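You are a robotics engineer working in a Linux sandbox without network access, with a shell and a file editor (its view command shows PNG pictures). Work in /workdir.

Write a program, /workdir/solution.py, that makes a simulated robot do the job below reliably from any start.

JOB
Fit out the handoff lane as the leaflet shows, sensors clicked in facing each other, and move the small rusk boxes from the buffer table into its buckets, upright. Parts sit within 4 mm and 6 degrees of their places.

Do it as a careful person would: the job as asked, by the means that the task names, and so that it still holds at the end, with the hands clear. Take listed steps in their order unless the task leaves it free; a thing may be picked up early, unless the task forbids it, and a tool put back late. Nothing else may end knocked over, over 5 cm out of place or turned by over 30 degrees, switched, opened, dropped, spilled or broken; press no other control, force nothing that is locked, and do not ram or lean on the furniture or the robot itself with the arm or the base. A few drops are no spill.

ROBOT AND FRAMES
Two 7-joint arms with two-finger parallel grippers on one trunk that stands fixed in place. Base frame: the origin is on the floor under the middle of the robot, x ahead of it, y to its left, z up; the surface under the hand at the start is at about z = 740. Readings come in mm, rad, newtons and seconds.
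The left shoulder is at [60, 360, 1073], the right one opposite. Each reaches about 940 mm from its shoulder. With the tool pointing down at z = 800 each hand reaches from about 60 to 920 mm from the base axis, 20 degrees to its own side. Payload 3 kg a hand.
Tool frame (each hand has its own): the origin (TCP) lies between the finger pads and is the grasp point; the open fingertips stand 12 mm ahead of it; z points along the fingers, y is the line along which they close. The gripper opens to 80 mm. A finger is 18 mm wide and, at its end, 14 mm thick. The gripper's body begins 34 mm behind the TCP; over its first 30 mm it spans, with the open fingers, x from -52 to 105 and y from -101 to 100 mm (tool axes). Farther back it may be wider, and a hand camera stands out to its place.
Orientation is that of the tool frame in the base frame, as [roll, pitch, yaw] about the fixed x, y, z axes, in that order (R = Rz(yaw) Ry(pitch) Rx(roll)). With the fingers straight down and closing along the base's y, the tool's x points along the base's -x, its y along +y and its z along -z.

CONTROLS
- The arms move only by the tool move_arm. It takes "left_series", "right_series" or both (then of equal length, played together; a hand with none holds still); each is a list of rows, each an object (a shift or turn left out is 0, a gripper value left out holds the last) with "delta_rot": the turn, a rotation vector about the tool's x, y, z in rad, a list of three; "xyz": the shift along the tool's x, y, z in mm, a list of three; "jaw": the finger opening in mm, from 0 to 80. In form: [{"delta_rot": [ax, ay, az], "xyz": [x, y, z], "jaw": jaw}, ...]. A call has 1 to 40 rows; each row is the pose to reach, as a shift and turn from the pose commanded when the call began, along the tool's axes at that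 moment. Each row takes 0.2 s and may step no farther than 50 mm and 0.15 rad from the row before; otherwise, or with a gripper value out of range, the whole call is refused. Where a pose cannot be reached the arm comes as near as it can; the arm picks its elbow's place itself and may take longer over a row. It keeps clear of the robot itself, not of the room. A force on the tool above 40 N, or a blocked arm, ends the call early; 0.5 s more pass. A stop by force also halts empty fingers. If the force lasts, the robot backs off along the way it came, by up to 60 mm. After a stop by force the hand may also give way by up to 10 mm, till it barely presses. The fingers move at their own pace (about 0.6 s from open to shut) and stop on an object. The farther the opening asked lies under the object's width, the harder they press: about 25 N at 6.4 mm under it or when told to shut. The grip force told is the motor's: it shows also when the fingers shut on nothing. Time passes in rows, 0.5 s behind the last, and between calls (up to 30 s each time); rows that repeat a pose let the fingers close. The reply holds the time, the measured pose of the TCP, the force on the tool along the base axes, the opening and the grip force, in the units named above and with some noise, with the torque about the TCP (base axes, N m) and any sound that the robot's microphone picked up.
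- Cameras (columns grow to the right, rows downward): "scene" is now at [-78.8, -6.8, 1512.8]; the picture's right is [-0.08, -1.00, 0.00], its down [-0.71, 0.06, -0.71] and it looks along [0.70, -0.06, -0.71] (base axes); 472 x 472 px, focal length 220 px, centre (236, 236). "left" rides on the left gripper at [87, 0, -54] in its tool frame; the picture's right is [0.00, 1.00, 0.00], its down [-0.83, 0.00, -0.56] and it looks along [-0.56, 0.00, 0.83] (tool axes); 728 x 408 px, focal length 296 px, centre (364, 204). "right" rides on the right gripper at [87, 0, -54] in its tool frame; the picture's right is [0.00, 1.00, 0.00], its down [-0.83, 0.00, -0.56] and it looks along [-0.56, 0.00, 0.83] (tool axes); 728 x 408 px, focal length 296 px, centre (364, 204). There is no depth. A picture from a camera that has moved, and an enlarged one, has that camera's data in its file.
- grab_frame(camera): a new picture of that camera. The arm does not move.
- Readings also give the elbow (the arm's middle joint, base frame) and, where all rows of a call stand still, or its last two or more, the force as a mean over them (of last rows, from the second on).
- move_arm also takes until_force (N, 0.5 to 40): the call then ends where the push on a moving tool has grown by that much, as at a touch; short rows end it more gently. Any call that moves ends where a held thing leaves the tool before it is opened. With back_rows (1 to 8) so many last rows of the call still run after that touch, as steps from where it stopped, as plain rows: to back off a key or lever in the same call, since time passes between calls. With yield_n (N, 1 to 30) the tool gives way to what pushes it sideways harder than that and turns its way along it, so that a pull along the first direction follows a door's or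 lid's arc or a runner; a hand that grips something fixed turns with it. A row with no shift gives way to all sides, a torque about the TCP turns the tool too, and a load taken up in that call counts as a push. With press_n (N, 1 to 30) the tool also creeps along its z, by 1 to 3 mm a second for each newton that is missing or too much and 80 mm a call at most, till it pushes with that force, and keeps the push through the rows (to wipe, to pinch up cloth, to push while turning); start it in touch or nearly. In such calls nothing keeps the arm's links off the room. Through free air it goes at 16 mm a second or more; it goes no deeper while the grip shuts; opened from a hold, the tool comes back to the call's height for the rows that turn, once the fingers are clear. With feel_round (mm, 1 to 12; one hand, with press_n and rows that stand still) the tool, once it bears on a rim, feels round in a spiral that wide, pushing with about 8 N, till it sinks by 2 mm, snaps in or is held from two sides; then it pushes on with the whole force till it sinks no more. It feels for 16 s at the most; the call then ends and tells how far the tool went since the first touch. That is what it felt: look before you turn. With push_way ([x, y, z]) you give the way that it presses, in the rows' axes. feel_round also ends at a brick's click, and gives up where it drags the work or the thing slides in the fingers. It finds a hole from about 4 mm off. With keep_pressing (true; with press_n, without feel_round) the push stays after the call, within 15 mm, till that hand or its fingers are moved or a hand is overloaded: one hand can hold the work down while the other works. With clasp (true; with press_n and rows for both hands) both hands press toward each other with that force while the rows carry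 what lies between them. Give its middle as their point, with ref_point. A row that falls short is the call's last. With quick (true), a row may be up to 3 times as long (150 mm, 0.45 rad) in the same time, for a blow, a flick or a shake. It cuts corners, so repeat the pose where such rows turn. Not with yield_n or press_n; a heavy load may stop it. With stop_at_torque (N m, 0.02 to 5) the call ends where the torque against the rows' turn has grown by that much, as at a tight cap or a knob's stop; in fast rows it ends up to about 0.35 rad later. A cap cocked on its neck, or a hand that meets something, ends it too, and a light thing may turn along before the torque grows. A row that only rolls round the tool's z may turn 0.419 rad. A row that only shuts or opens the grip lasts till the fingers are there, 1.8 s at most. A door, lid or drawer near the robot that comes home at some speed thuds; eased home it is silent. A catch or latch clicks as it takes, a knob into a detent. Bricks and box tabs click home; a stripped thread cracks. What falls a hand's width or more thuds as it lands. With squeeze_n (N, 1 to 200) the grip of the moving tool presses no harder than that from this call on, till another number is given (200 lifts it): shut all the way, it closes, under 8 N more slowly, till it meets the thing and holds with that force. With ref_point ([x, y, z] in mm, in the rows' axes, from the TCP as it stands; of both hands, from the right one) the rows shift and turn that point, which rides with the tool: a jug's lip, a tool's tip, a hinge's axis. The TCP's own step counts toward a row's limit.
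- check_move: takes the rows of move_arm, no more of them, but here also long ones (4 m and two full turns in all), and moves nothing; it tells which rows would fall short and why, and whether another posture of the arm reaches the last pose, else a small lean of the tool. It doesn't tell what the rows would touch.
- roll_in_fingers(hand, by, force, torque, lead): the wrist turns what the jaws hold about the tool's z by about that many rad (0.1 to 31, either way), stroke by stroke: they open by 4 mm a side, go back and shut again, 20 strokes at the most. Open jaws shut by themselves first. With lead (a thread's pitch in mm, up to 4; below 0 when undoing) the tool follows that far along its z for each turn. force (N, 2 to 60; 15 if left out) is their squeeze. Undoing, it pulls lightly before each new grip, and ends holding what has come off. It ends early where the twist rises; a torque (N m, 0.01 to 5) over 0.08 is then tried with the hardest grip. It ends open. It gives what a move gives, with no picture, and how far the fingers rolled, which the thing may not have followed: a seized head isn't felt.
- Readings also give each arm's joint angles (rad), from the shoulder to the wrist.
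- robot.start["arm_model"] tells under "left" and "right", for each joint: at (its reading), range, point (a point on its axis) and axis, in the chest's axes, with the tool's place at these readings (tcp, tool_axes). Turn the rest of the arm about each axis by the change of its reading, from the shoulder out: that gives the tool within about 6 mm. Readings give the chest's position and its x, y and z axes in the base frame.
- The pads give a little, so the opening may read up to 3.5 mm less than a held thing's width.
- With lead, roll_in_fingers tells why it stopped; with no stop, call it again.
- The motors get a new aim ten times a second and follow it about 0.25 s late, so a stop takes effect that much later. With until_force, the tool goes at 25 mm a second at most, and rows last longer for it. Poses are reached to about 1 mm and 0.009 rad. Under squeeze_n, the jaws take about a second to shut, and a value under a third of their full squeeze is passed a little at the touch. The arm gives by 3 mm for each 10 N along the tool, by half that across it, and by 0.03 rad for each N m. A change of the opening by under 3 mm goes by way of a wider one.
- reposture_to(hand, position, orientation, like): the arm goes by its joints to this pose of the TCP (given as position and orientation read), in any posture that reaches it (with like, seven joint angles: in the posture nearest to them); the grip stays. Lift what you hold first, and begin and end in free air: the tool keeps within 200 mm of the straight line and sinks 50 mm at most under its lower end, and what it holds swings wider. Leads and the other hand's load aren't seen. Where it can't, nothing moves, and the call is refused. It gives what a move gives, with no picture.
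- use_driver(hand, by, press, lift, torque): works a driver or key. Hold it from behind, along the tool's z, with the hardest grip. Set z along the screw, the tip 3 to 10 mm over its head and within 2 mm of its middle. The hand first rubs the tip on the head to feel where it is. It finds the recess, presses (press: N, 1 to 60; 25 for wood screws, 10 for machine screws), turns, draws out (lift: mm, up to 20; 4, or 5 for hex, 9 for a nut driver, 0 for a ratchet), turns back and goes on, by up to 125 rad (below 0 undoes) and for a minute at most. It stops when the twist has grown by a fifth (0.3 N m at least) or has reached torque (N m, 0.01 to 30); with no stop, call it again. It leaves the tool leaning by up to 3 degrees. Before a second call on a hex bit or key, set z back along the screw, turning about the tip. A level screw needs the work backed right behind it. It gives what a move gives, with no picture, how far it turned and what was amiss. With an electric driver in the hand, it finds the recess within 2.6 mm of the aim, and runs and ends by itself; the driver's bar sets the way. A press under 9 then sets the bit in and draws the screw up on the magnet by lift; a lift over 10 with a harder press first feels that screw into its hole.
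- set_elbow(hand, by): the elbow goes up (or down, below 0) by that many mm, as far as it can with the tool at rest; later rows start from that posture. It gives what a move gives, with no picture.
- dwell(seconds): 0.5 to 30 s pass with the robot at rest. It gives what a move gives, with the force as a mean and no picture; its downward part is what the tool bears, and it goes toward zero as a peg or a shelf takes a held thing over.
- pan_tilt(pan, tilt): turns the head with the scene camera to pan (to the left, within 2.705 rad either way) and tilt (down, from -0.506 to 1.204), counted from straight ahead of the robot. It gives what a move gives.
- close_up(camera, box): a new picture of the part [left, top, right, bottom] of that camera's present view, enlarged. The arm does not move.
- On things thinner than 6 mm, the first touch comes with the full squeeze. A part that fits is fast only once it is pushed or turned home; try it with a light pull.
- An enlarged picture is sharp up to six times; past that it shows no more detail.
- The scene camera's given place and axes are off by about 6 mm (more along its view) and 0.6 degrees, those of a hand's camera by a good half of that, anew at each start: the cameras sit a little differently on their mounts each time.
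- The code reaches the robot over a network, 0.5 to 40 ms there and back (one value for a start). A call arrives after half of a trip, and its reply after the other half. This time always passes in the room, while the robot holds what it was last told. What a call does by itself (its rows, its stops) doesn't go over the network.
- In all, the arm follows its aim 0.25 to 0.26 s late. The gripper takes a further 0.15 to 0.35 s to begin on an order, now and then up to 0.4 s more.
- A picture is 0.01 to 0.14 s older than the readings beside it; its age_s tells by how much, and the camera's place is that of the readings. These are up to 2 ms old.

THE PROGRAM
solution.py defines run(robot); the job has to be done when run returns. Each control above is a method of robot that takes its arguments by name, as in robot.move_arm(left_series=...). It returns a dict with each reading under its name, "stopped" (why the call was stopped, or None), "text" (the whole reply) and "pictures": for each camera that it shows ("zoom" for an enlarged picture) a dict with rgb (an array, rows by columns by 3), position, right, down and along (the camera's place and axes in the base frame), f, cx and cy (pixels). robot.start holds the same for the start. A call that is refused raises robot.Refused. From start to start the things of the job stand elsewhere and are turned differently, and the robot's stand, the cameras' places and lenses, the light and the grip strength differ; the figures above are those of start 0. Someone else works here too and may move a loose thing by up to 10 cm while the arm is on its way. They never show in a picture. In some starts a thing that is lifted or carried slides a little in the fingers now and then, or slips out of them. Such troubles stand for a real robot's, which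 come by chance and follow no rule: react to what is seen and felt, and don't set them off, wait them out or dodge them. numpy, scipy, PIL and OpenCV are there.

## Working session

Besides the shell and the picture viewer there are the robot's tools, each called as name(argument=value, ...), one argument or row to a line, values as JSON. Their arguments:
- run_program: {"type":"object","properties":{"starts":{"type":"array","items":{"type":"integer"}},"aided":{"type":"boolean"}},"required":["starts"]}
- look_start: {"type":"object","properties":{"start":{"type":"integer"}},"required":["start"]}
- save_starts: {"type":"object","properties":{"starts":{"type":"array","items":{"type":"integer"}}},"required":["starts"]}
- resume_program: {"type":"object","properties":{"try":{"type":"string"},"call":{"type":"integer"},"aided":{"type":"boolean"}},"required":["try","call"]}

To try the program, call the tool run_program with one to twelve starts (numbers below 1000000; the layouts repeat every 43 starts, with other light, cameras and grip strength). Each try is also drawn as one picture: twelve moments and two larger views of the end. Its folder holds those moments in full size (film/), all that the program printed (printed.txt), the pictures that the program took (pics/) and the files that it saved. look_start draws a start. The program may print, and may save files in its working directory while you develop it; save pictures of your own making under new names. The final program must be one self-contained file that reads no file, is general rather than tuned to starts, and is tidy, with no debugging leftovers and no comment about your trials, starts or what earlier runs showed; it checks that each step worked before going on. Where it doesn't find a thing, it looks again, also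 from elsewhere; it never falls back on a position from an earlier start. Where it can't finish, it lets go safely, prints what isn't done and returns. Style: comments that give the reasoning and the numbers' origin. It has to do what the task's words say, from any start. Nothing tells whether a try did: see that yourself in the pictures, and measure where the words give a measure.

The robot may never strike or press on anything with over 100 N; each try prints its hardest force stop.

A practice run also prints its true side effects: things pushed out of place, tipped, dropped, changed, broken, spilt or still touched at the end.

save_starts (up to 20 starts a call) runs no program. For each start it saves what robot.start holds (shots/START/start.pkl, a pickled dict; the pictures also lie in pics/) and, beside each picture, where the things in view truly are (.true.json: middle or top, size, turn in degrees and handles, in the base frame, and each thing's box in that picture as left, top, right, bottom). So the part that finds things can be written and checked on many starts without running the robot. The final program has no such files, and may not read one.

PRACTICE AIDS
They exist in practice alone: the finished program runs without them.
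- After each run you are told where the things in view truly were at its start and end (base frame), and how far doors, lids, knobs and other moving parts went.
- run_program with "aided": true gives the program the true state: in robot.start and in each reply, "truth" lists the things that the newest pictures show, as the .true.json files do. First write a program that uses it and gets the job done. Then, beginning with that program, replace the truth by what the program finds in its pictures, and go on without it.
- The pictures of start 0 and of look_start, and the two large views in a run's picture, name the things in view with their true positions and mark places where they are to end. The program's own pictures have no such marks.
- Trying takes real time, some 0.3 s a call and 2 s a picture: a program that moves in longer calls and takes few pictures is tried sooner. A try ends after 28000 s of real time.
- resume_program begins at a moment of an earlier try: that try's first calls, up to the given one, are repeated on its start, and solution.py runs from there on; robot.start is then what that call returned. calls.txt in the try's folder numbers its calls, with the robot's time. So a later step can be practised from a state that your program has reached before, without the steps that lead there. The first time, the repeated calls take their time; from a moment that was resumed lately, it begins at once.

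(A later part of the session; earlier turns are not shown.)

```bash
cd /workdir && cat src/e_cell.py src/f_survey.py
```

```text
# ------------------------------------------------------------ getting about and looking

TRAVEL_GAP = 14.0     # kept from everything while travelling; the arm tracks to about 3 mm
CAMERA_TILT = 0.597   # between the hand camera's axis and the fingers
# Someone may have moved any loose part, so the hands travel above the tallest that can be
# there; while one is unaccounted for, above a box standing in a bucket.
LOOSE_ROOM = Solids.spanning((*BENCH_AREA, 0, BENCH + 63), (*BUFFER_AREA, 0, BELT + 75))
LOST_ROOM = Solids.spanning((*BENCH_AREA, 0, BELT + 85))


def clear_height(body, at, obstacles, gap, least=0.0):
    """By how much a body must be raised from a pose to pass so far over what stands on the
    bench. The machine and the leaflet, which end above 1005, are passed by the side."""
    heights = least + np.arange(0, 240, 2.0)
    clear = body.gaps_at(raised(at, heights), obstacles.ending(0, 1005), gap + 1) > gap
    return heights[clear.argmax()]


class Part:
    def __init__(self, kind):
        self.kind = kind
        # Where it was last known to be; at first, the middle of where such parts are laid out.
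        self.pose = pose((0, 320 if kind in BOXES.values() else -320, BENCH))
        self.lost = True
        self.in_hand = None   # its pose in the tool frame while it is held
        self.place = None     # the place that it fills
        self.tried = []       # the tool poses with which it was reached for

    @property
    def solids(self):
        return self.kind.solids.moved(self.pose)

    @property
    def middle(self):
        return apply(self.pose, self.kind.middle)

    @property
    def loose(self):
        return not self.lost and not self.place and self.in_hand is None


class Cell:
    """The two arms and what is known of the bench: moving without touching, and looking."""

    def __init__(self, robot):
        self.robot = robot
        readings = dict(robot.start)
        self.left, self.right = Arm(robot, "left", readings), Arm(robot, "right", readings)
        self.arms = [self.left, self.right]
        self.places, self.parts = [], []
        self.parked = set()
        self.searches = 0
        # Until the leaflet is measured, all the room behind the loose parts counts as taken.
        self.stand = Solids.spanning((0, 200, -300, 450, 0, 312)).moved(
            pose((190, -533, BENCH)) @ SHEET)

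    def known(self, *but):
        """The fixtures and all parts that lie in known places."""
        resting = [part for part in self.parts if not part.lost and part.in_hand is None]
        return sum((part.solids for part in resting if part not in but), FIXTURES + self.stand)

    def obstacles(self):
        unsure = not self.parts or any(part.lost for part in self.parts)
        return self.known() + (LOST_ROOM if unsure else LOOSE_ROOM)

    def hover(self, body, tool, least=0.0):
        """The lowest pose above this one, by `least` or more, from which a body can travel."""
        return raised(tool, clear_height(body, tool, self.obstacles(), TRAVEL_GAP, least))

    def route(self, arm, goal, body):
        """Waypoints of a free way to a tool pose, or None; low ways come first."""
        def via(tool, back, upright):
            """The pose drawn back by this share of the way to the lane's end; if it is to be
            upright too, it is turned a part of the way from the wrist's stops."""
            tool = pose(X * back * min(0, -120 - tool[0, 3])) @ tool
            return aimed(tool[:3, 3], 0.6 * arm.coordinates(tool)[3]) if upright else tool

        def free(waypoints):
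            tools = np.vstack([start[None]] + [arm.path(a, b, 12) for a, b in
                                               zip([start] + waypoints, waypoints)])
            if np.isinf(arm.strain(tools[1:], ease=0.4)).any():
                return False
            # The ends may be tighter than TRAVEL_GAP; the gap must open on leaving them.
            gaps = body.gaps_at(tools, obstacles, TRAVEL_GAP)
            steps = norm(np.diff(tools[:, :2, 3], axis=0), axis=1) + 100 * norm(
                np.diff(tools[:, :3, 0], axis=0), axis=1)
            opening = 0.15 * np.r_[0, np.cumsum(steps)]
            need = np.minimum(gaps[0] + opening, gaps[-1] + opening[-1] - opening)
            return np.all(gaps > np.minimum(need, TRAVEL_GAP) - 1)

        start, obstacles = self.hover(body, arm.tool), self.obstacles()
        rise = [start] if start[2, 3] > arm.tool[2, 3] + 3 else []
        if free([goal]):
            return rise + [goal]
        detours = (0, False), (1, False), (1, True), (0.3, True), (0, True)
        for detour, lift in itertools.product(detours, (0, 20, 45, 75, 110, 160)):
            height = max(start[2, 3], goal[2, 3]) + lift
            up, over = (raised(tool, height - tool[2, 3]) for tool in (start, goal))
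            waypoints = [up, via(up, *detour), via(over, *detour), over, goal]
            waypoints = [b for a, b in zip([start] + waypoints, waypoints)
                         if abs(a - b).max() > 1e-3]
            if waypoints and free(waypoints):
                return rise * (waypoints[0] is not up) + waypoints
        return None

    def steer(self, arm, goal, jaw=None):
        """Takes a hand, with what it holds, round the obstacles to a pose."""
        waypoints = self.route(arm, goal, arm.body(jaw or 0))
        if waypoints is None:
            raise Trouble("no free way for the %s hand" % arm.side)
        for waypoint in waypoints:
            arm.move(waypoint, jaw, settle=2 * (waypoint is waypoints[-1]))

    def park(self, arm):
        if arm not in self.parked:
            self.steer(arm, inv(arm.lane) @ arm.waiting)
            self.parked.add(arm)

    def travel(self, arm, goal, jaw=None):
        """Takes a hand to a pose, after the other one has made way.

        Left to itself the elbow drifts aside, and the shoulder may then flip over and run into
        its stop. So the elbow is put upright first; a flip is undone where there is room to swing.
        """
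        self.park(self.left if arm is self.right else self.right)
        if 0.5 < arm.twist < np.pi / 2:
            arm.raise_elbow()
        if arm.twist > 1.2:
            self.park(arm)
            arm.unwind()
        self.parked.discard(arm)
        self.steer(arm, goal, jaw)

    def look(self, target, distance, heading=0.0, slope=0.3, arms=None):
        """Brings a camera to look at the target, as near as can be to the wished distance,
        heading and slope (from straight down). Returns its arm."""
        turns, slopes, scales = np.array(list(itertools.product(
            np.linspace(-2, 2, 17), np.linspace(0, 0.75, 6), (1, 1.25, 1.6, 2.2)))).T
        tools = aimed(target, heading + turns, CAMERA_TILT - slope - slopes)
        tools[:, :3, 3] -= tools[:, :3, :3] @ CAMERA[:3, 3]
        tools[:, :3, 3] -= (tools @ CAMERA)[:, :3, 2] * distance * scales[:, None]
        costs = abs(turns) + 2 * slopes + 2 * (scales - 1)
        costs[hand(OPEN).gaps_at(tools, self.obstacles()) < 20] = np.inf
        arms = arms or self.arms
        costs = costs + [arm.strain(tools, ease=1.5) + (arm in self.parked) for arm in arms]
        if np.isinf(costs.min()):
            raise Trouble("no camera can get a view")
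        which, index = np.unravel_index(costs.argmin(), costs.shape)
        self.travel(arms[which], tools[index], jaw=OPEN)
        return arms[which]


# ------------------------------------------------- the lane, the leaflet and the parts

# How well a fit must be borne out: real parts give 0.43 to 0.76, look-alikes up to 0.31.
EVIDENT = 0.37
# How far a resting part may be from a guess at it: shifts, then turns.
RESTING = (2.0, 2.0, 0.7, 0.004, 0.004, 0.04)
TUMBLED = (1.5, 1.5, 1.5, 0.03, 0.03, 0.03)
FLOORS = ((BENCH_AREA, BENCH), (BUFFER_AREA, BELT), (HOLDER_AREA, HOLDER_FLOOR))
# A search round makes out small parts to some 130 mm from its middle; these cover the bench.
SEARCH_SPOTS = list(itertools.product((-330, -140, 50), range(-540, 541, 180)))


def find_lane(cell):
    """Places the lane to about 20 mm, from its blue-grey belt in the head camera."""
    picture = cell.robot.start["pictures"]["scene"]
    for pan, tilt in ((0, 0.8), (0.3, 0.65), (-0.3, 0.9), (0, 0.6)):
        camera = pose(picture["position"])
        camera[:3, :3] = np.transpose([picture[axis] for axis in ("right", "down", "along")])
        for score, at in rectangles([View(picture, camera)], (400, 1000, -400, 400), BELT,
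                                    (310, 138), "belt", 8, 1):
            if score > 0.4:   # the belt gives 0.5 to 0.8
                for arm in cell.arms:
                    arm.lane = pose((*at[:2, 3], 0), Z * wrapped(2 * turn_of(at)[2]) / 2)
                return
        for arm in cell.arms:   # up and aside, in case a hand hides the belt
            arm.move(arm.waiting)
        cell.robot.pan_tilt(pan=pan, tilt=tilt)
        picture = cell.robot.grab_frame(camera="scene")["pictures"]["scene"]
    raise Trouble("the lane is not in sight")


def find_sockets(cell, arm):
    """Places the lane to about 3 mm, from the two black socket holes in a hand camera."""
    for distance, heading in ((280, 0), (240, 0.4), (330, -0.4)):
        view = cell.look((-40, 0, BELT), distance, heading, arms=[arm]).view()
        holes = [at[:3, 3] for x, y in SOCKETS for score, at in rectangles(
            [view], around(x, y, 40), SOCKET_Z, (17, 10.8), "black", 1, 1) if score > 0.6]
        if len(holes) == 2 and abs(norm(holes[0] - holes[1]) - 2 * SOCKET_Y) < 15:
            dx, dy, _ = holes[0] - holes[1]
            arm.lane = (arm.lane @ pose(np.mean(holes, 0), Z * np.arctan2(-dx, dy))
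                        @ pose((-SOCKET_X, 0, -SOCKET_Z)))
            return
    raise Trouble("the %s camera does not find the sockets" % arm.side)


def calibrate(cell, arm):
    """Measures the lane's pose and the camera's mount together, to some 0.2 mm.

    The parts have only about 0.5 mm of play, while the mount is off by several. Views of the
    sockets from three sides tell the one from the other; views of each socket in turn, with
    the hand held alike, fix the lane's turn.
    """
    side = np.sign(arm.shoulder[1])
    near, far = ((SOCKET_X, way * SOCKET_Y, SOCKET_Z) for way in (side, -side))
    wide, enlarged = [], []
    for sockets, distance, heading, slope in (
            ([near, far], 180, 0, 0.3), ([far], 180, 0, 0.9), ([near], 180, 0, 0.9),
            ([near], 150, 1.2 * side, 0.5), ([near], 150, -1.5 * side, 0.5),
            ([far], 150, -1.5 * side, 0.5)):
        cell.look(np.mean(sockets, 0), distance, heading, slope, [arm])
        wide.append((arm.view(), arm.tool))
        enlarged += [(arm.view(CORNERS * (20, 20, 0) + socket), arm.tool) for socket in sockets]

    def frames(change):
        lane, mount = pose(change[:3], Z * change[3]), arm.mount @ pose(change[4:7], change[7:])
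        return [inv(tool @ mount) @ lane for tool in tools]

    change = np.zeros(10)
    spread = np.array([4, 4, 0.3, 0.02, 4, 4, 5, 0.008, 0.008, 0.008])
    for narrowing, shots, model in ((1, wide, LANE_EDGES), (0.3, wide + enlarged, LANE_EDGES),
                                    (0.2, enlarged, SOCKET_EDGES)):
        views, tools = zip(*shots)
        for view, frame in zip(views, frames(change)):
            view.camera = inv(frame)
        edges = [model[view.shows(model[:, 0], FIXTURES)] for view in views]
        views, tools, edges = zip(*(shot for shot in zip(views, tools, edges) if len(shot[2]) > 5))
        change, agreement = align(views, edges, frames, change, narrowing * spread)
    if agreement.mean() < 0.55:   # a true fit gives about 0.7
        raise Trouble("the %s camera's views of the lane do not agree" % arm.side)
    arm.lane = arm.lane @ pose(change[:3], Z * change[3])
    arm.mount = arm.mount @ pose(change[4:7], change[7:])


def find_leaflet(view):
    """The leaflet's pose, or None: first by the colours of its plan, then by its ruling."""
    boxes = sum(view.colour(colour) for colour in BOXES)
    lightness = view.rgb.min(2)
    paper = ramp(lightness / np.percentile(lightness, 95), 0.5, 0.7)
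    x, y, turn = np.reshape(np.meshgrid(
        np.arange(150, 340, 4), np.arange(-700, -380, 2), np.arange(-0.2, 0.21, 0.04)), (3, -1))
    tries = pose(np.c_[x, y, np.full(len(x), BENCH)], np.outer(turn, Z))
    scores = 1.0
    for layer, points in ((boxes, on_plan(ROWS, (-50, -30, 0, 30, 50))),
                          (1 - boxes, on_plan((78, 0, -78), (-BOX_PITCH, 0, BOX_PITCH))),
                          (view.colour("green"), on_plan(range(-120, 121, 30), (RAIL_Y, -RAIL_Y))),
                          (paper, on_plan(range(-60, 121, 30), (125, -125)))):
        pixels = np.clip(view.pixels(apply(tries, points)).round(), 0, view.size - 1).astype(int)
        scores = scores * (layer * view.clear())[pixels[..., 1], pixels[..., 0]].mean(1)
    if scores.max() < 0.4:   # the plan gives about 0.8, the other panels under 0.15
        return None

    def placed(change):
        return tries[scores.argmax()] @ pose((*change[:2], 0), Z * change[2])

    change = np.zeros(3)
    for narrowing in (1, 0.25):
        edges = SHEET_EDGES[view.shows(apply(placed(change) @ SHEET, SHEET_EDGES[:, 0]), FIXTURES)]
        change, _ = align(
            [view], [edges], lambda change: [inv(view.camera) @ placed(change) @ SHEET],
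            change, narrowing * np.array([4, 3, 0.05]))
    return placed(change)


def read_leaflet(cell):
    """The boxes' colours, row by row from the machine end and from left to right, and the
    sensors from left to right, as the leaflet's plan shows them."""
    def share(colour, x, y):
        points = apply(leaflet, on_plan(x + np.linspace(-10, 10, 5), y + np.linspace(-8, 8, 5)))
        return sample(view.colour(colour), view.pixels(points)[None]).mean()

    for y, distance, heading in ((-400, 330, 0), (-500, 380, 0), (-450, 330, -0.4), (-330, 400, 0)):
        arm = cell.look((305, y, 860), distance, heading, 0.9, [cell.right])
        leaflet = find_leaflet(arm.view())
        if leaflet is None:
            continue
        view = arm.view(apply(leaflet, on_plan((-160, 160), (-150, 150))))
        shares = np.array([[[share(colour, x, y) for colour in BOXES]
                            for y in (BOX_PITCH, 0, -BOX_PITCH)] for x in ROWS])
        orange = [share("orange", *socket) for socket in SOCKETS]
        if shares.max(2).min() > 0.6 and np.ptp(orange) > 0.25:
            cell.stand = STAND.moved(leaflet)
            pattern = [[list(BOXES.values())[index] for index in row] for row in shares.argmax(2)]
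            return pattern, (EYE, REFLECTOR) if orange[1] > orange[0] else (REFLECTOR, EYE)
    raise Trouble("the leaflet cannot be read")


def is_free(cell, kind, at):
    """Whether a part could be there without cutting into anything known."""
    return kind.solids.gaps_at(at, cell.known(), 1) > -4


def upright_fits(cell, kind, views, area):
    """Fits of a kind to each rectangle in the area that could be its top or a mark on its top."""
    fits = []
    for (bounds, floor), (colour, span) in itertools.product(FLOORS, kind.patches):
        span = np.reshape(span, (3, 2))
        size, top = np.ptp(span[:2], axis=1), np.r_[span[:2].mean(1), span[2, 1]]
        common = np.c_[np.maximum(area[::2], bounds[::2]), np.minimum(area[1::2], bounds[1::2])]
        if colour == "print" or min(size) < 5 or np.any(np.diff(common) < 1):
            continue
        for _, at in rectangles(views, common.ravel(), floor + top[2], size, colour, count=8):
            for turn in (0, np.pi) if len(kind.twins) == 1 else (0,):
                guess = at @ pose(turn=Z * turn) @ pose(-top)
                if is_free(cell, kind, guess):
                    fits.append(fit(kind, guess, views, RESTING, cell.known()))
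    return fits


def fits_any_way(cell, kind, guesses, views, *but):
    """Fits to these guesses at how a part's core lies, with each end of it as the top."""
    return [fit(kind, guess @ flip, views, TUMBLED, cell.known(*but))
            for guess in guesses for flip in kind.flips]


def adopt(cell, kind, fits):
    """Takes the best of these fits for lost parts of that kind, and returns those parts."""
    found = []
    for at, evidence, _ in sorted(fits, key=lambda found: -found.weight):
        wanted = [part for part in cell.parts if part.lost and part.kind is kind]
        if wanted and evidence > EVIDENT and is_free(cell, kind, at):
            found.append(min(wanted, key=lambda part: norm(part.middle - at[:3, 3])))
            found[-1].pose, found[-1].lost = at, False
    return found


def lost_kinds(cell):
    return list(dict.fromkeys(part.kind for part in cell.parts if part.lost))


def examine(cell, part):
    """Looks at a part closely, from two sides a quarter turn apart: from afar a sensor's front
    and back look alike, and a tilt is unsure."""
    corners = part.solids.corners().reshape(-1, 3)
    views = [cell.look(part.middle, 220, heading, 0.5).view(corners) for heading in (-0.8, 0.8)]
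    fits = fits_any_way(cell, part.kind, [part.pose], views, part)
    best = max(fits, key=lambda found: found.weight)
    part.pose, part.lost = best.pose, best.evidence < EVIDENT


def review(cell, views, parts):
    """Measures anew those of these parts that the views show well. One that is no longer there
    counts as lost, and one that has left its place as loose."""
    for part in parts:
        if part.lost:
            continue
        others, points = cell.known(part), apply(part.pose, part.kind.paint[part.kind.colour][0])
        showing = [view for view in views if view.shows(points, others)[
            ~part.solids.hide(view.eye, points, -0.4)].mean() > (0.35 if part.place else 0.5)]
        if showing:
            at, evidence, _ = fit(part.kind, part.pose, showing, RESTING, others)
            if evidence < EVIDENT:
                part.lost, part.place = True, None
            elif not (part.place and part.place.holds(at)):
                part.pose, part.place = at, None


def map_parts(cell):
    """Finds the lane's parts on the bench beside it and the boxes on the buffer table."""
    for kinds, area, spots in (
            ((BUCKET, RAIL, EYE, REFLECTOR), (-330, 260, -660, 30),
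             ((80, -230, 0), (100, -480, 0), (-180, -470, 0), (-200, -150, 0))),
            (BOXES.values(), BUFFER_AREA, ((-80, 320, 0), (80, 320, 0), (0, 320, -1.5)))):
        views = [cell.look((x, y, 800), 270, heading).view() for x, y, heading in spots]
        for kind in kinds:
            for part in adopt(cell, kind, upright_fits(cell, kind, views, area)):
                if kind in (EYE, REFLECTOR):
                    examine(cell, part)


def search_round(cell, x, y, twist):
    """Looks round a point, from five sides, for parts that were moved or have fallen.

    What has fallen may hide other parts or may have knocked them over, so the search comes
    both before and after the check of those.
    """
    def pick_out():
        for kind in lost_kinds(cell):
            fits = [fit(kind, part.pose, views, 2 * np.array(RESTING), cell.known())
                    for part in cell.parts if part.lost and part.kind is kind]
            fits += upright_fits(cell, kind, views, area)
            guesses = tumbled(kind, views, strange_edges(views, cell.known()), cell.known())
            yield from adopt(cell, kind, fits + fits_any_way(cell, kind, guesses, views))

    area = around(x, y, 200)
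    views = [cell.look((x, y, 800), 270, heading + twist, slope).view()
             for heading, slope in ((0, 0), (-0.5, 0.5), (-1.6, 0.4), (0.5, 0.5), (1.6, 0.4))]
    found = list(pick_out())
    others = [part for part in cell.parts
              if not part.lost and part not in found and within(part.middle, area)]
    review(cell, views, others)
    if any(part.lost for part in others):
        found += pick_out()
    for part in found:
        examine(cell, part)


def search(cell):
    """Looks for lost parts, first where they were last and then ever farther away."""
    cell.searches += 1
    twist = 0.4 * np.sin(2 * cell.searches)   # a repeated search looks from other sides
    visited = []
    while any(part.lost for part in cell.parts):
        last = [part.middle[:2] for part in cell.parts if part.lost]
        spots = [spot for spot in last + sorted(SEARCH_SPOTS, key=lambda spot: norm(spot - last[0]))
                 if all(norm(np.subtract(spot, other)) > 70 for other in visited)]
        if not spots:
            return
        visited.append(spots[0])
        search_round(cell, *spots[0], twist)
```

```bash
cd /workdir && cat src/g_plan.py src/h_handle.py src/i_job.py
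```

```text
# --------------------------------------------------------------------------- planning

MAX_LEAN = 1.2     # farther from upright the wrist comes too near the bench
LEAST_GAP = 1.5    # between the hand's model, which is on the ample side, and anything else
WAY_OUT = 45.0     # so far back the fingers are clear of the deepest grip
DETOUR = 3.0       # the cost of one more move; a plain, roomy grip costs 1 or 2
SPARE_SPOTS = ((-290, 70), (-290, 220), (-370, -60), (-380, 330))   # bench that both arms reach

# A move without a goal only gets its part out of the way.
Move = namedtuple("Move", "cost arm part grip width goal")


class Place:
    """Where a part of some kind belongs.

    lead_in: the offset at which it goes in, to slide home once it is under the rim
    """

    def __init__(self, name, kind, at, lead_in=(0, 0, 0)):
        self.name, self.kind, self.pose, self.lead_in = name, kind, at, np.array(lead_in, float)
        self.clicks = kind in (EYE, REFLECTOR)
        self.goals = at @ kind.twins

    def nearest_goal(self, at):
        return self.goals[norm(turn_of(inv(self.goals) @ at), axis=1).argmin()]

    def holds(self, at):
        """Whether a part at this pose is in place: within three quarters of the job's 4 mm and
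        6 degrees, which leaves the rest for the error of measuring."""
        off = inv(self.nearest_goal(at)) @ at
        return (norm(apply(off, self.kind.middle) - self.kind.middle) < 3
                and norm(turn_of(off)) < np.radians(4.5))


def places_for(pattern, sensors):
    """All places, in the order of the leaflet's steps: buckets, rails, sensors, boxes from the
    machine end on."""
    places = [Place("bucket %d" % row, BUCKET, pose((x, 0, BELT))) for row, x in enumerate(ROWS, 1)]
    places += [Place(side + " rail", RAIL, pose((0, way * RAIL_Y, RAIL_Z)))
               for side, way in (("left", 1), ("right", -1))]
    places += [Place(kind.name, kind, pose((x, y, SOCKET_Z - TENON), Z * -np.sign(y) * np.pi / 2))
               for kind, (x, y) in zip(sensors, SOCKETS)]
    # Three boxes leave 3 mm of a bucket free. The outer two go in first and slide up to the
    # walls, so that all of it is left for the middle one.
    for row, (x, kinds) in enumerate(zip(ROWS, pattern), 1):
        for side, way in (("right", -1), ("left", 1), ("middle", 0)):
            places.append(Place("%s box of row %d" % (side, row), kinds[1 - way],
                                pose((x, way * 41.5, BELT + BUCKET_FLOOR)), (0, -2 * way, 0)))
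    return places


def way_out(at, tools, widths):
    """The way by which the fingers come to a part at this pose and leave it: the steepest one
    along the pads, but from a bucket's wall through the bucket's mouth."""
    ways = np.where(np.expand_dims(widths, -1) < 2 * WALL, at[..., :3, 2], Z)
    across = tools[..., :3, 1]
    return unit(ways - across * dot(ways, across)[..., None])


def tool_costs(arms, at, grips, widths, obstacles):
    """What speaks against each arm (rows) taking or leaving a part with each grip.

    Little on the bench overhangs, so the way straight up from a free pose is free as well.
    """
    tools = at @ grips
    leans, ways = lean_of(tools), way_out(at, tools, widths)
    costs = np.full((len(arms), len(tools)), np.inf)
    some = (leans < MAX_LEAN) & (abs(tools[:, 2, 1]) < 0.7) & (widths < OPEN - 4)
    costs[:, some] = [arm.strain(tools[some]) for arm in arms]
    costs += (leans / 0.7) ** 2 + (leans / 0.9) ** 6
    for width in np.unique(widths):
        some = (widths == width) & np.isfinite(costs).any(0)
        body = hand(width + OPENING)
        gaps = body.gaps_at(tools[some], obstacles, 12)
        slanted = (ways[some, 2] < 0.999) & (gaps > LEAST_GAP)
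        for back in np.linspace(15, WAY_OUT, 3):
            backed = pose(back * ways[some][slanted]) @ tools[some][slanted]
            gaps[slanted] = np.minimum(gaps[slanted], body.gaps_at(backed, obstacles, 12))
        costs[:, some] += np.where(gaps > LEAST_GAP, 3 * ramp(gaps, 12, LEAST_GAP) ** 2, np.inf)
    return costs


def grip_costs(cell, part, at, wanted=slice(None), shift=()):
    """The costs of the wanted grips for each arm, with the part at this pose."""
    grips, widths = part.kind.shifted_grips(*shift)
    costs = np.full((len(cell.arms), len(grips)), np.inf)
    costs[:, wanted] = tool_costs(cell.arms, at, grips[wanted], widths[wanted], cell.known(part))
    return costs


def taking_costs(cell, part, wanted=slice(None), shift=()):
    """The costs of taking a part where it lies. One that lies under another has to wait, and
    a grip costs more if one like it was tried there before."""
    costs = grip_costs(cell, part, part.pose, wanted, shift)
    lifted = part.kind.solids.moved(raised(part.pose, np.array([12, 25, 50])))
    for other in cell.parts:
        if other.loose and other is not part and lifted.gaps(other.solids, 1).min() < -4:
            costs += np.inf
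    palms = apply(part.pose @ part.kind.grips, [-50 * Z])[:, 0]
    for tool in part.tried:
        costs += 2 * ramp(norm(palms - apply(tool, -50 * Z), axis=1), 40, 0)
    return costs


def best_move(cell, part, goals, taking, leaving, shift=()):
    """The cheapest grip and goal, given the grips' costs at the part and at each goal."""
    costs = part.kind.costs + taking + leaving
    goal, arm, grip = np.unravel_index(costs.argmin(), costs.shape)
    grips, widths = part.kind.shifted_grips(*shift)
    return Move(costs.min(), cell.arms[arm], part, grips[grip], widths[grip], goals[goal])


def spare_poses(kind, rests, obstacles):
    """Poses on the first spare spot that has room for a part, turned any way."""
    turns = pose(turn=np.outer(np.arange(8) * np.pi / 4, Z))
    for x, y in SPARE_SPOTS:
        poses = (pose((x, y, BENCH)) @ turns[:, None] @ np.array(rests)).reshape(-1, 4, 4)
        roomy = kind.solids.gaps_at(poses, obstacles.ending(BENCH + 1, np.inf), 45) > 40
        if roomy.mean() > 0.4:
            return poses[roomy]
    raise Trouble("no room to set the %s down" % kind.name)


def falls_for(kind):
    """Heights above its place at which a part may be let go. Between two others the last box
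    of the row at the machine leaves no room for the fingers; it slides down the last bit."""
    return (0, 13, 16, 19, 22) if kind in BOXES.values() else (0,)


def cheapest(moves):
    return min(moves, key=lambda move: move.cost)


def staging(cell, part, rests, leaving):
    """The best move of a part to a spare spot, at the cost of all that is to follow: one or two
    more moves, the last with these costs of leaving it in its place."""
    spots = spare_poses(part.kind, rests, cell.known(part))
    taking, onward, moves = taking_costs(cell, part), leaving.min(0), []
    there = np.array([grip_costs(cell, part, spot) for spot in spots])
    for _ in range(2):
        later = DETOUR + (part.kind.costs + there + onward).min((1, 2), keepdims=True)
        moves.append(best_move(cell, part, spots, taking, there + later))
        onward = (there + later).min(0)
    return cheapest(moves)


def setting_aside(cell, part):
    """A move that gets a part out of the way. Where no proper grip fits, the fingers take less
    of it, or come askew: they then hold it by their edges or turn it so that a grip fits."""
    for skew, back in itertools.product((0, 0.2, -0.2, 0.4, -0.4), (0, 3)):
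        move = best_move(cell, part, [None], taking_costs(cell, part, shift=(back, skew)),
                         np.zeros((1, 1, 1)), (back, skew))
        if np.isfinite(move.cost):
            break
    return move


def making_room(cell, part, way_in):
    """A move for when no grip serves: of the part itself if it lies too tight to be taken, else
    of the nearest other one within the hand's half length, 105 mm."""
    gaps = {other: other.solids.gaps(part.solids + way_in, 105).min()
            for other in cell.parts if other.loose}
    if np.isfinite(taking_costs(cell, part)).any():
        del gaps[part]
    for other in sorted(gaps, key=gaps.get):
        if gaps[other] < 105 and np.isfinite((move := setting_aside(cell, other)).cost):
            return move
    part.lost = True   # it may not lie quite as it was seen to
    raise Trouble("no grip takes the %s to its place" % part.kind.name)


def plan(cell, place):
    """The next move toward filling a place. It goes there directly if one grip serves well at
    both ends; else to a spare spot, for the other hand or another grip; else it clears the way."""
    kind = place.kind
    parts = [part for part in cell.parts if part.kind is kind and part.loose]
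    if not parts:
        raise Trouble("no %s to be found" % kind.name)
    # One that has fallen onto the lane comes first, before more is built round it.
    parts = [part for part in parts if within(part.middle, LANE_AREA)] or parts
    way_in = kind.solids.moved(raised(place.pose, np.arange(0, 100, 20)))
    blocking = [part for part in cell.parts if part.loose and part.solids.gaps(way_in, 2).min() < 0]
    if blocking and blocking[0].kind is not kind:
        return making_room(cell, parts[0], way_in)
    parts = blocking[:1] or parts

    goals, leaving = [], []
    for fall in falls_for(kind):
        if fall == 0 or np.isinf(np.min(leaving[:len(kind.twins)])):
            goals += list(place.goals)
            leaving += [grip_costs(cell, parts[0], goal) + fall / 6
                        for goal in raised(place.goals, fall)]
    leaving = np.array(leaving)
    useful = np.isfinite(leaving).any((0, 1))
    move = cheapest(best_move(cell, part, goals, taking_costs(cell, part, useful), leaving)
                    for part in parts)
    for detours, rests in enumerate((kind.rests[:1], kind.rests), 1):
        if move.cost > (kind.costs + leaving).min() + 2 * DETOUR * detours:
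            part = min(parts, key=lambda part: taking_costs(cell, part).min())
            move = cheapest([move, staging(cell, part, rests, leaving)])
    return move if np.isfinite(move.cost) else making_room(cell, parts[0], way_in)


# ------------------------------------------------------------------ taking and setting

TOUCH = 5.0   # a push that tells a touch: ten times the force reading's noise
BOX_SQUEEZE = 18.0   # N; a full squeeze may be over 40, which cracks the rusks
GIVE = 0.5    # mm by which arm and pads together give for each newton
# How far a part may have slid in the fingers, in the tool frame; the pads keep it from
# shifting across them and from turning about any other axis than their own.
IN_HAND = np.array([3.0, 0.7, 3.0, 0.015, 0.08, 0.015])
LET_GO = (1.5, 1.5, 1.5, 0.015, 0.015, 0.02)   # how far it may then settle, in the lane's frame
# Where a part is tried, one after the other, while it meets a rim. Chamfers and feeling round
# help all but the middle box, which has only 1.5 mm of play to each side.
RETRIES = np.outer((0, 1, -1, 2, -2), Y)


def best_opening(cell, part, tool, width):
    """The opening that leaves the fingers as far from the part as from its neighbours."""
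    jaws = np.minimum(width + np.arange(OPENING, 26, 2), OPEN)
    room = [min(hand(jaw).gaps_at(tool, cell.known(part)), (jaw - width) / 2) for jaw in jaws]
    return jaws[np.argmax(room)], max(room)


def take(cell, move):
    """Looks at a part from just above, as it may have been moved, then grips and lifts it."""
    arm, part, grip, width = move.arm, move.part, move.grip, move.width
    tool = part.pose @ grip
    way = WAY_OUT * way_out(part.pose, tool, width)
    cell.travel(arm, cell.hover(hand(OPEN), pose(way) @ tool, 10), jaw=OPEN)
    near = [other for other in cell.parts
            if other.loose and other.solids.gaps(hand(OPEN).moved(tool), 90).min() < 90]
    review(cell, [arm.view()], near)
    if any(other.lost for other in near):
        raise Trouble("a part is not where it was")

    tool = part.pose @ grip
    part.tried.append(tool)
    jaw, room = best_opening(cell, part, tool, width)
    if room < LEAST_GAP / 2:
        raise Trouble("no room for the fingers at the %s" % part.kind.name)
    entry = pose(way) @ tool
    arm.move(raised(entry, clear_height(hand(OPEN), entry, cell.known(), 6)), jaw, settle=2)
    arrived = arm.shift([(entry - arm.tool)[:3, 3], -way], 4, TOUCH)
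    if arrived:
        arm.grip(0, squeeze_n=BOX_SQUEEZE if part.kind in BOXES.values() else 200)
    if not arrived or not max(width - 5, SHUT) < arm.jaw < width + 2.5:   # the pads give by 3.5
        part.lost = True
        arm.grip(jaw)
        arm.shift(way, 5, 3 * TOUCH)
        raise Trouble("the fingers %s the %s" % (
            "did not close on" if arrived else "met something near", part.kind.name))
    arm.load, arm.held_at, part.in_hand = part, arm.jaw, inv(arm.tool) @ part.pose
    if not arm.shift(20 * Z, 5, 3 * TOUCH):
        raise Trouble("the %s does not come up" % part.kind.name)


def measure_load(cell, arm):
    """Measures how the part sits in the fingers."""
    part, kind, tool = arm.load, arm.load.kind, arm.tool
    view = arm.view(kind.solids.moved(tool @ part.in_hand).corners().reshape(-1, 3))
    # A carton gives under the pads: while held it is only as wide as their opening.
    across = abs(part.in_hand[1, :3]).round() * (kind in BOXES.values())
    scale = 1 + across * (arm.jaw / (2 * kind.core.halves[0]) - 1)
    # A wider search finds a long slide; as it is less exact, it has to be clearly better.
    near, wide = (fit(kind, tool @ part.in_hand, [view], spread, cell.known(), tool, scale)
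                  for spread in (IN_HAND, IN_HAND * (3, 1, 3, 1, 3, 1)))
    at, evidence, _ = wide if wide.evidence > near.evidence + 0.05 else near
    if evidence < EVIDENT:
        raise Trouble("the %s is not in the fingers as it was" % kind.name)
    part.in_hand = inv(tool) @ at


def height_over(arm, goal):
    return (arm.tool @ arm.load.in_hand)[2, 3] - goal[2, 3]


def least_fall(cell, arm, goal):
    """How far above the goal the load must be let go, as it now sits in the fingers."""
    falls = np.arange(max(falls_for(arm.load.kind)) + 1)
    tools = raised(goal, falls) @ inv(arm.load.in_hand)
    gaps = hand(arm.held_at + OPENING).gaps_at(tools, cell.known(), LEAST_GAP)
    if gaps.max() < 0 or np.isinf(arm.strain(tools[:1], ease=0.4)[0]):
        raise Trouble("the %s has slid too far in the fingers" % arm.load.kind.name)
    return falls[np.argmax(gaps >= gaps.max() - 0.5)]


def line_up(cell, arm, goal, offset):
    """Brings the load over a pose, measures it there, and lines it up at this offset, so low
    that it would just clear the rims if it were 5 mm off. Returns where it is to be let go."""
    part = arm.load
    ample = Solids(part.kind.solids.poses, part.kind.solids.halves + (5, 5, 0))
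    entry = pose(offset) @ raised(goal, clear_height(ample, goal, cell.known(), 1.5))
    cell.travel(arm, cell.hover(arm.body(), entry @ inv(part.in_hand)))
    measure_load(cell, arm)
    end = raised(goal, least_fall(cell, arm, goal))
    arm.move(entry @ inv(part.in_hand), settle=2)
    arm.trim(entry @ inv(part.in_hand), part.in_hand[:3, 3])
    return end


def click_in(arm, goal):
    """Presses a sensor home, harder each time, until a light pull no longer lifts it."""
    for force in (10, 20, 30):
        arm.press(force)
        arm.shift((GIVE * force + 4) * Z, 0.6, 3)
        if height_over(arm, goal) < 2:
            break


def let_go(cell, arm):
    """Opens the fingers and takes them out and up."""
    part, tool = arm.load, arm.tool
    part.pose = tool @ part.in_hand
    jaw, _ = best_opening(cell, part, tool, arm.held_at)
    arm.load = part.in_hand = None
    arm.grip(jaw)
    way = way_out(part.pose, tool, arm.held_at)
    arm.shift(way * (12 if way[2] > 0.99 else WAY_OUT), 3, 3 * TOUCH)
    arm.move(cell.hover(hand(OPEN), pose(WAY_OUT * way) @ tool, 10))
    arm.move(arm.tool, jaw=OPEN, settle=2)


def set_down(cell, arm, goal, place=None):
    """Brings the part in the hand to a pose, under a force guard, and lets go."""
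    kind = arm.load.kind
    lead_in = place.lead_in if place else np.zeros(3)
    on_pins = place is not None and kind not in BOXES.values()
    for retry in RETRIES:
        end = line_up(cell, arm, goal, lead_in + retry)
        # Slowly over the rim and at the end, as a stop takes effect 0.25 s late. Under the rim
        # it slides home, and by a quarter more, so that a box is sure to reach its wall.
        height = height_over(arm, end)
        depths = np.r_[np.arange(1.5, min(height - 1, 7), 1.5), np.arange(9, height - 2, 3.5),
                       height + np.array([-1, 0, 1])]
        slides = np.outer(ramp(depths, 8, 20), 1.25 * lead_in)
        arm.play(pose(-slides - np.outer(depths, Z)) @ arm.tool, until_force=2 * TOUCH)
        if on_pins and height_over(arm, end) > 1.5:
            arm.press(2 * TOUCH, feel_round=3)
        if place and place.clicks and height_over(arm, end) < TENON / 2:
            click_in(arm, goal)
        if height_over(arm, end) < 2.5:
            return let_go(cell, arm)
        arm.shift((height - height_over(arm, end) + 2 * TOUCH * GIVE) * Z, 3, 4 * TOUCH)
    for other in cell.parts:   # the boxes next to the place have to be measured again
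        beside = other.place and kind.solids.gaps_at(goal, other.solids) < 5
        if beside and other.kind in BOXES.values():
            other.lost, other.place = True, None
    raise Trouble("the %s does not go in" % kind.name)


def check(cell, arm, part, goal):
    """Looks at a part that was just let go."""
    at, evidence, _ = fit(part.kind, goal, [arm.view()], LET_GO, cell.known(part))
    if evidence < EVIDENT:
        part.lost = True
        raise Trouble("the %s is not where it was let go" % part.kind.name)
    part.pose = at


def empty_hand(cell, arm):
    """Puts the load down by feel, the way up that it is: on a spare spot, or where the hand is
    if it cannot get there. It then has to be looked for."""
    part, grip = arm.load, inv(arm.load.in_hand)
    up = (arm.tool @ part.in_hand)[2, :3]
    rest = max(part.kind.rests, key=lambda rest: rest[2, :3] @ up)
    try:
        spots = spare_poses(part.kind, [rest], cell.known())
        costs = tool_costs([arm], spots, grip, np.full(len(spots), arm.held_at), cell.known())
        cell.travel(arm, cell.hover(arm.body(), spots[costs.argmin()] @ grip))
    except Trouble as trouble:
        print("No spare spot reached:", trouble)
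    if arm.load:
        arm.shift(-(height_over(arm, raised(rest, BENCH)) + 15) * Z, 3, TOUCH)
        let_go(cell, arm)
        part.lost = True


# ----------------------------------------------------------------------------- the job

MAX_MOVES = 60   # three for each place
PATIENCE = 6     # it gives up when the same setback has come so often


def is_filled(cell, place):
    """Whether a part is known to fill the place. A loose one that sits in it is taken to,
    unless it is an outer box that leaves the middle one too little room."""
    for part in cell.parts:
        if (part.loose and part.kind is place.kind and place.holds(part.pose)
                and (part.pose - place.pose)[:3, 3] @ unit(place.lead_in) < 1.3):
            part.place, part.pose = place, place.nearest_goal(part.pose)
    return any(part.place is place for part in cell.parts)


def open_places(cell):
    return [place for place in cell.places if not is_filled(cell, place)]


def prepare(cell):
    """Finds the lane, reads the leaflet and maps the parts."""
    find_lane(cell)
    for arm in cell.arms:
        find_sockets(cell, arm)
        calibrate(cell, arm)
    cell.places = places_for(*read_leaflet(cell))
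    cell.parts = [Part(place.kind) for place in cell.places]
    map_parts(cell)


def recover(cell):
    """Empties the hands and looks for the parts that went astray."""
    for arm in cell.arms:
        if arm.load:
            empty_hand(cell, arm)
    search(cell)


def advance(cell, place):
    """Makes one move toward filling a place."""
    move = plan(cell, place)
    take(cell, move)
    if move.goal is None:
        recover(cell)
    else:
        set_down(cell, move.arm, move.goal, place if place.holds(move.goal) else None)
        check(cell, move.arm, move.part, move.goal)


def inspect(cell):
    """Looks over the lane from both sides and measures all that is in it again."""
    views = [cell.look((x, 0, 830), 230, heading).view()
             for x, heading in ((-70, 0), (60, 0), (0, 1.4), (0, -1.4))]
    review(cell, views, cell.parts)
    search(cell)


def work(cell):
    """Fills the first open place, again and again, until an inspection finds none open."""
    if not cell.places:
        prepare(cell)
    recover(cell)
    for _ in range(MAX_MOVES):
        if not open_places(cell):
            inspect(cell)
        if not open_places(cell):
            return
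        advance(cell, open_places(cell)[0])
    raise Trouble("the moves lead nowhere")


def run(robot):
    cell, setbacks = Cell(robot), Counter()
    while max(setbacks.values(), default=0) < PATIENCE:
        try:
            work(cell)
            break
        except Exception as trouble:   # a refused call or an unreadable picture counts too
            print("Setback:", trouble)
            setbacks[str(trouble)[:40]] += 1
    for arm in cell.arms:
        try:
            if arm.load:
                empty_hand(cell, arm)
            cell.park(arm)
        except (Trouble, robot.Refused) as trouble:
            print("The %s hand is not parked: %s" % (arm.side, trouble))
    undone = [place.name for place in open_places(cell)] if cell.places else ["all of it"]
    print("Not done: " + ", ".join(undone) if undone else "The lane is fitted out and filled.")
```

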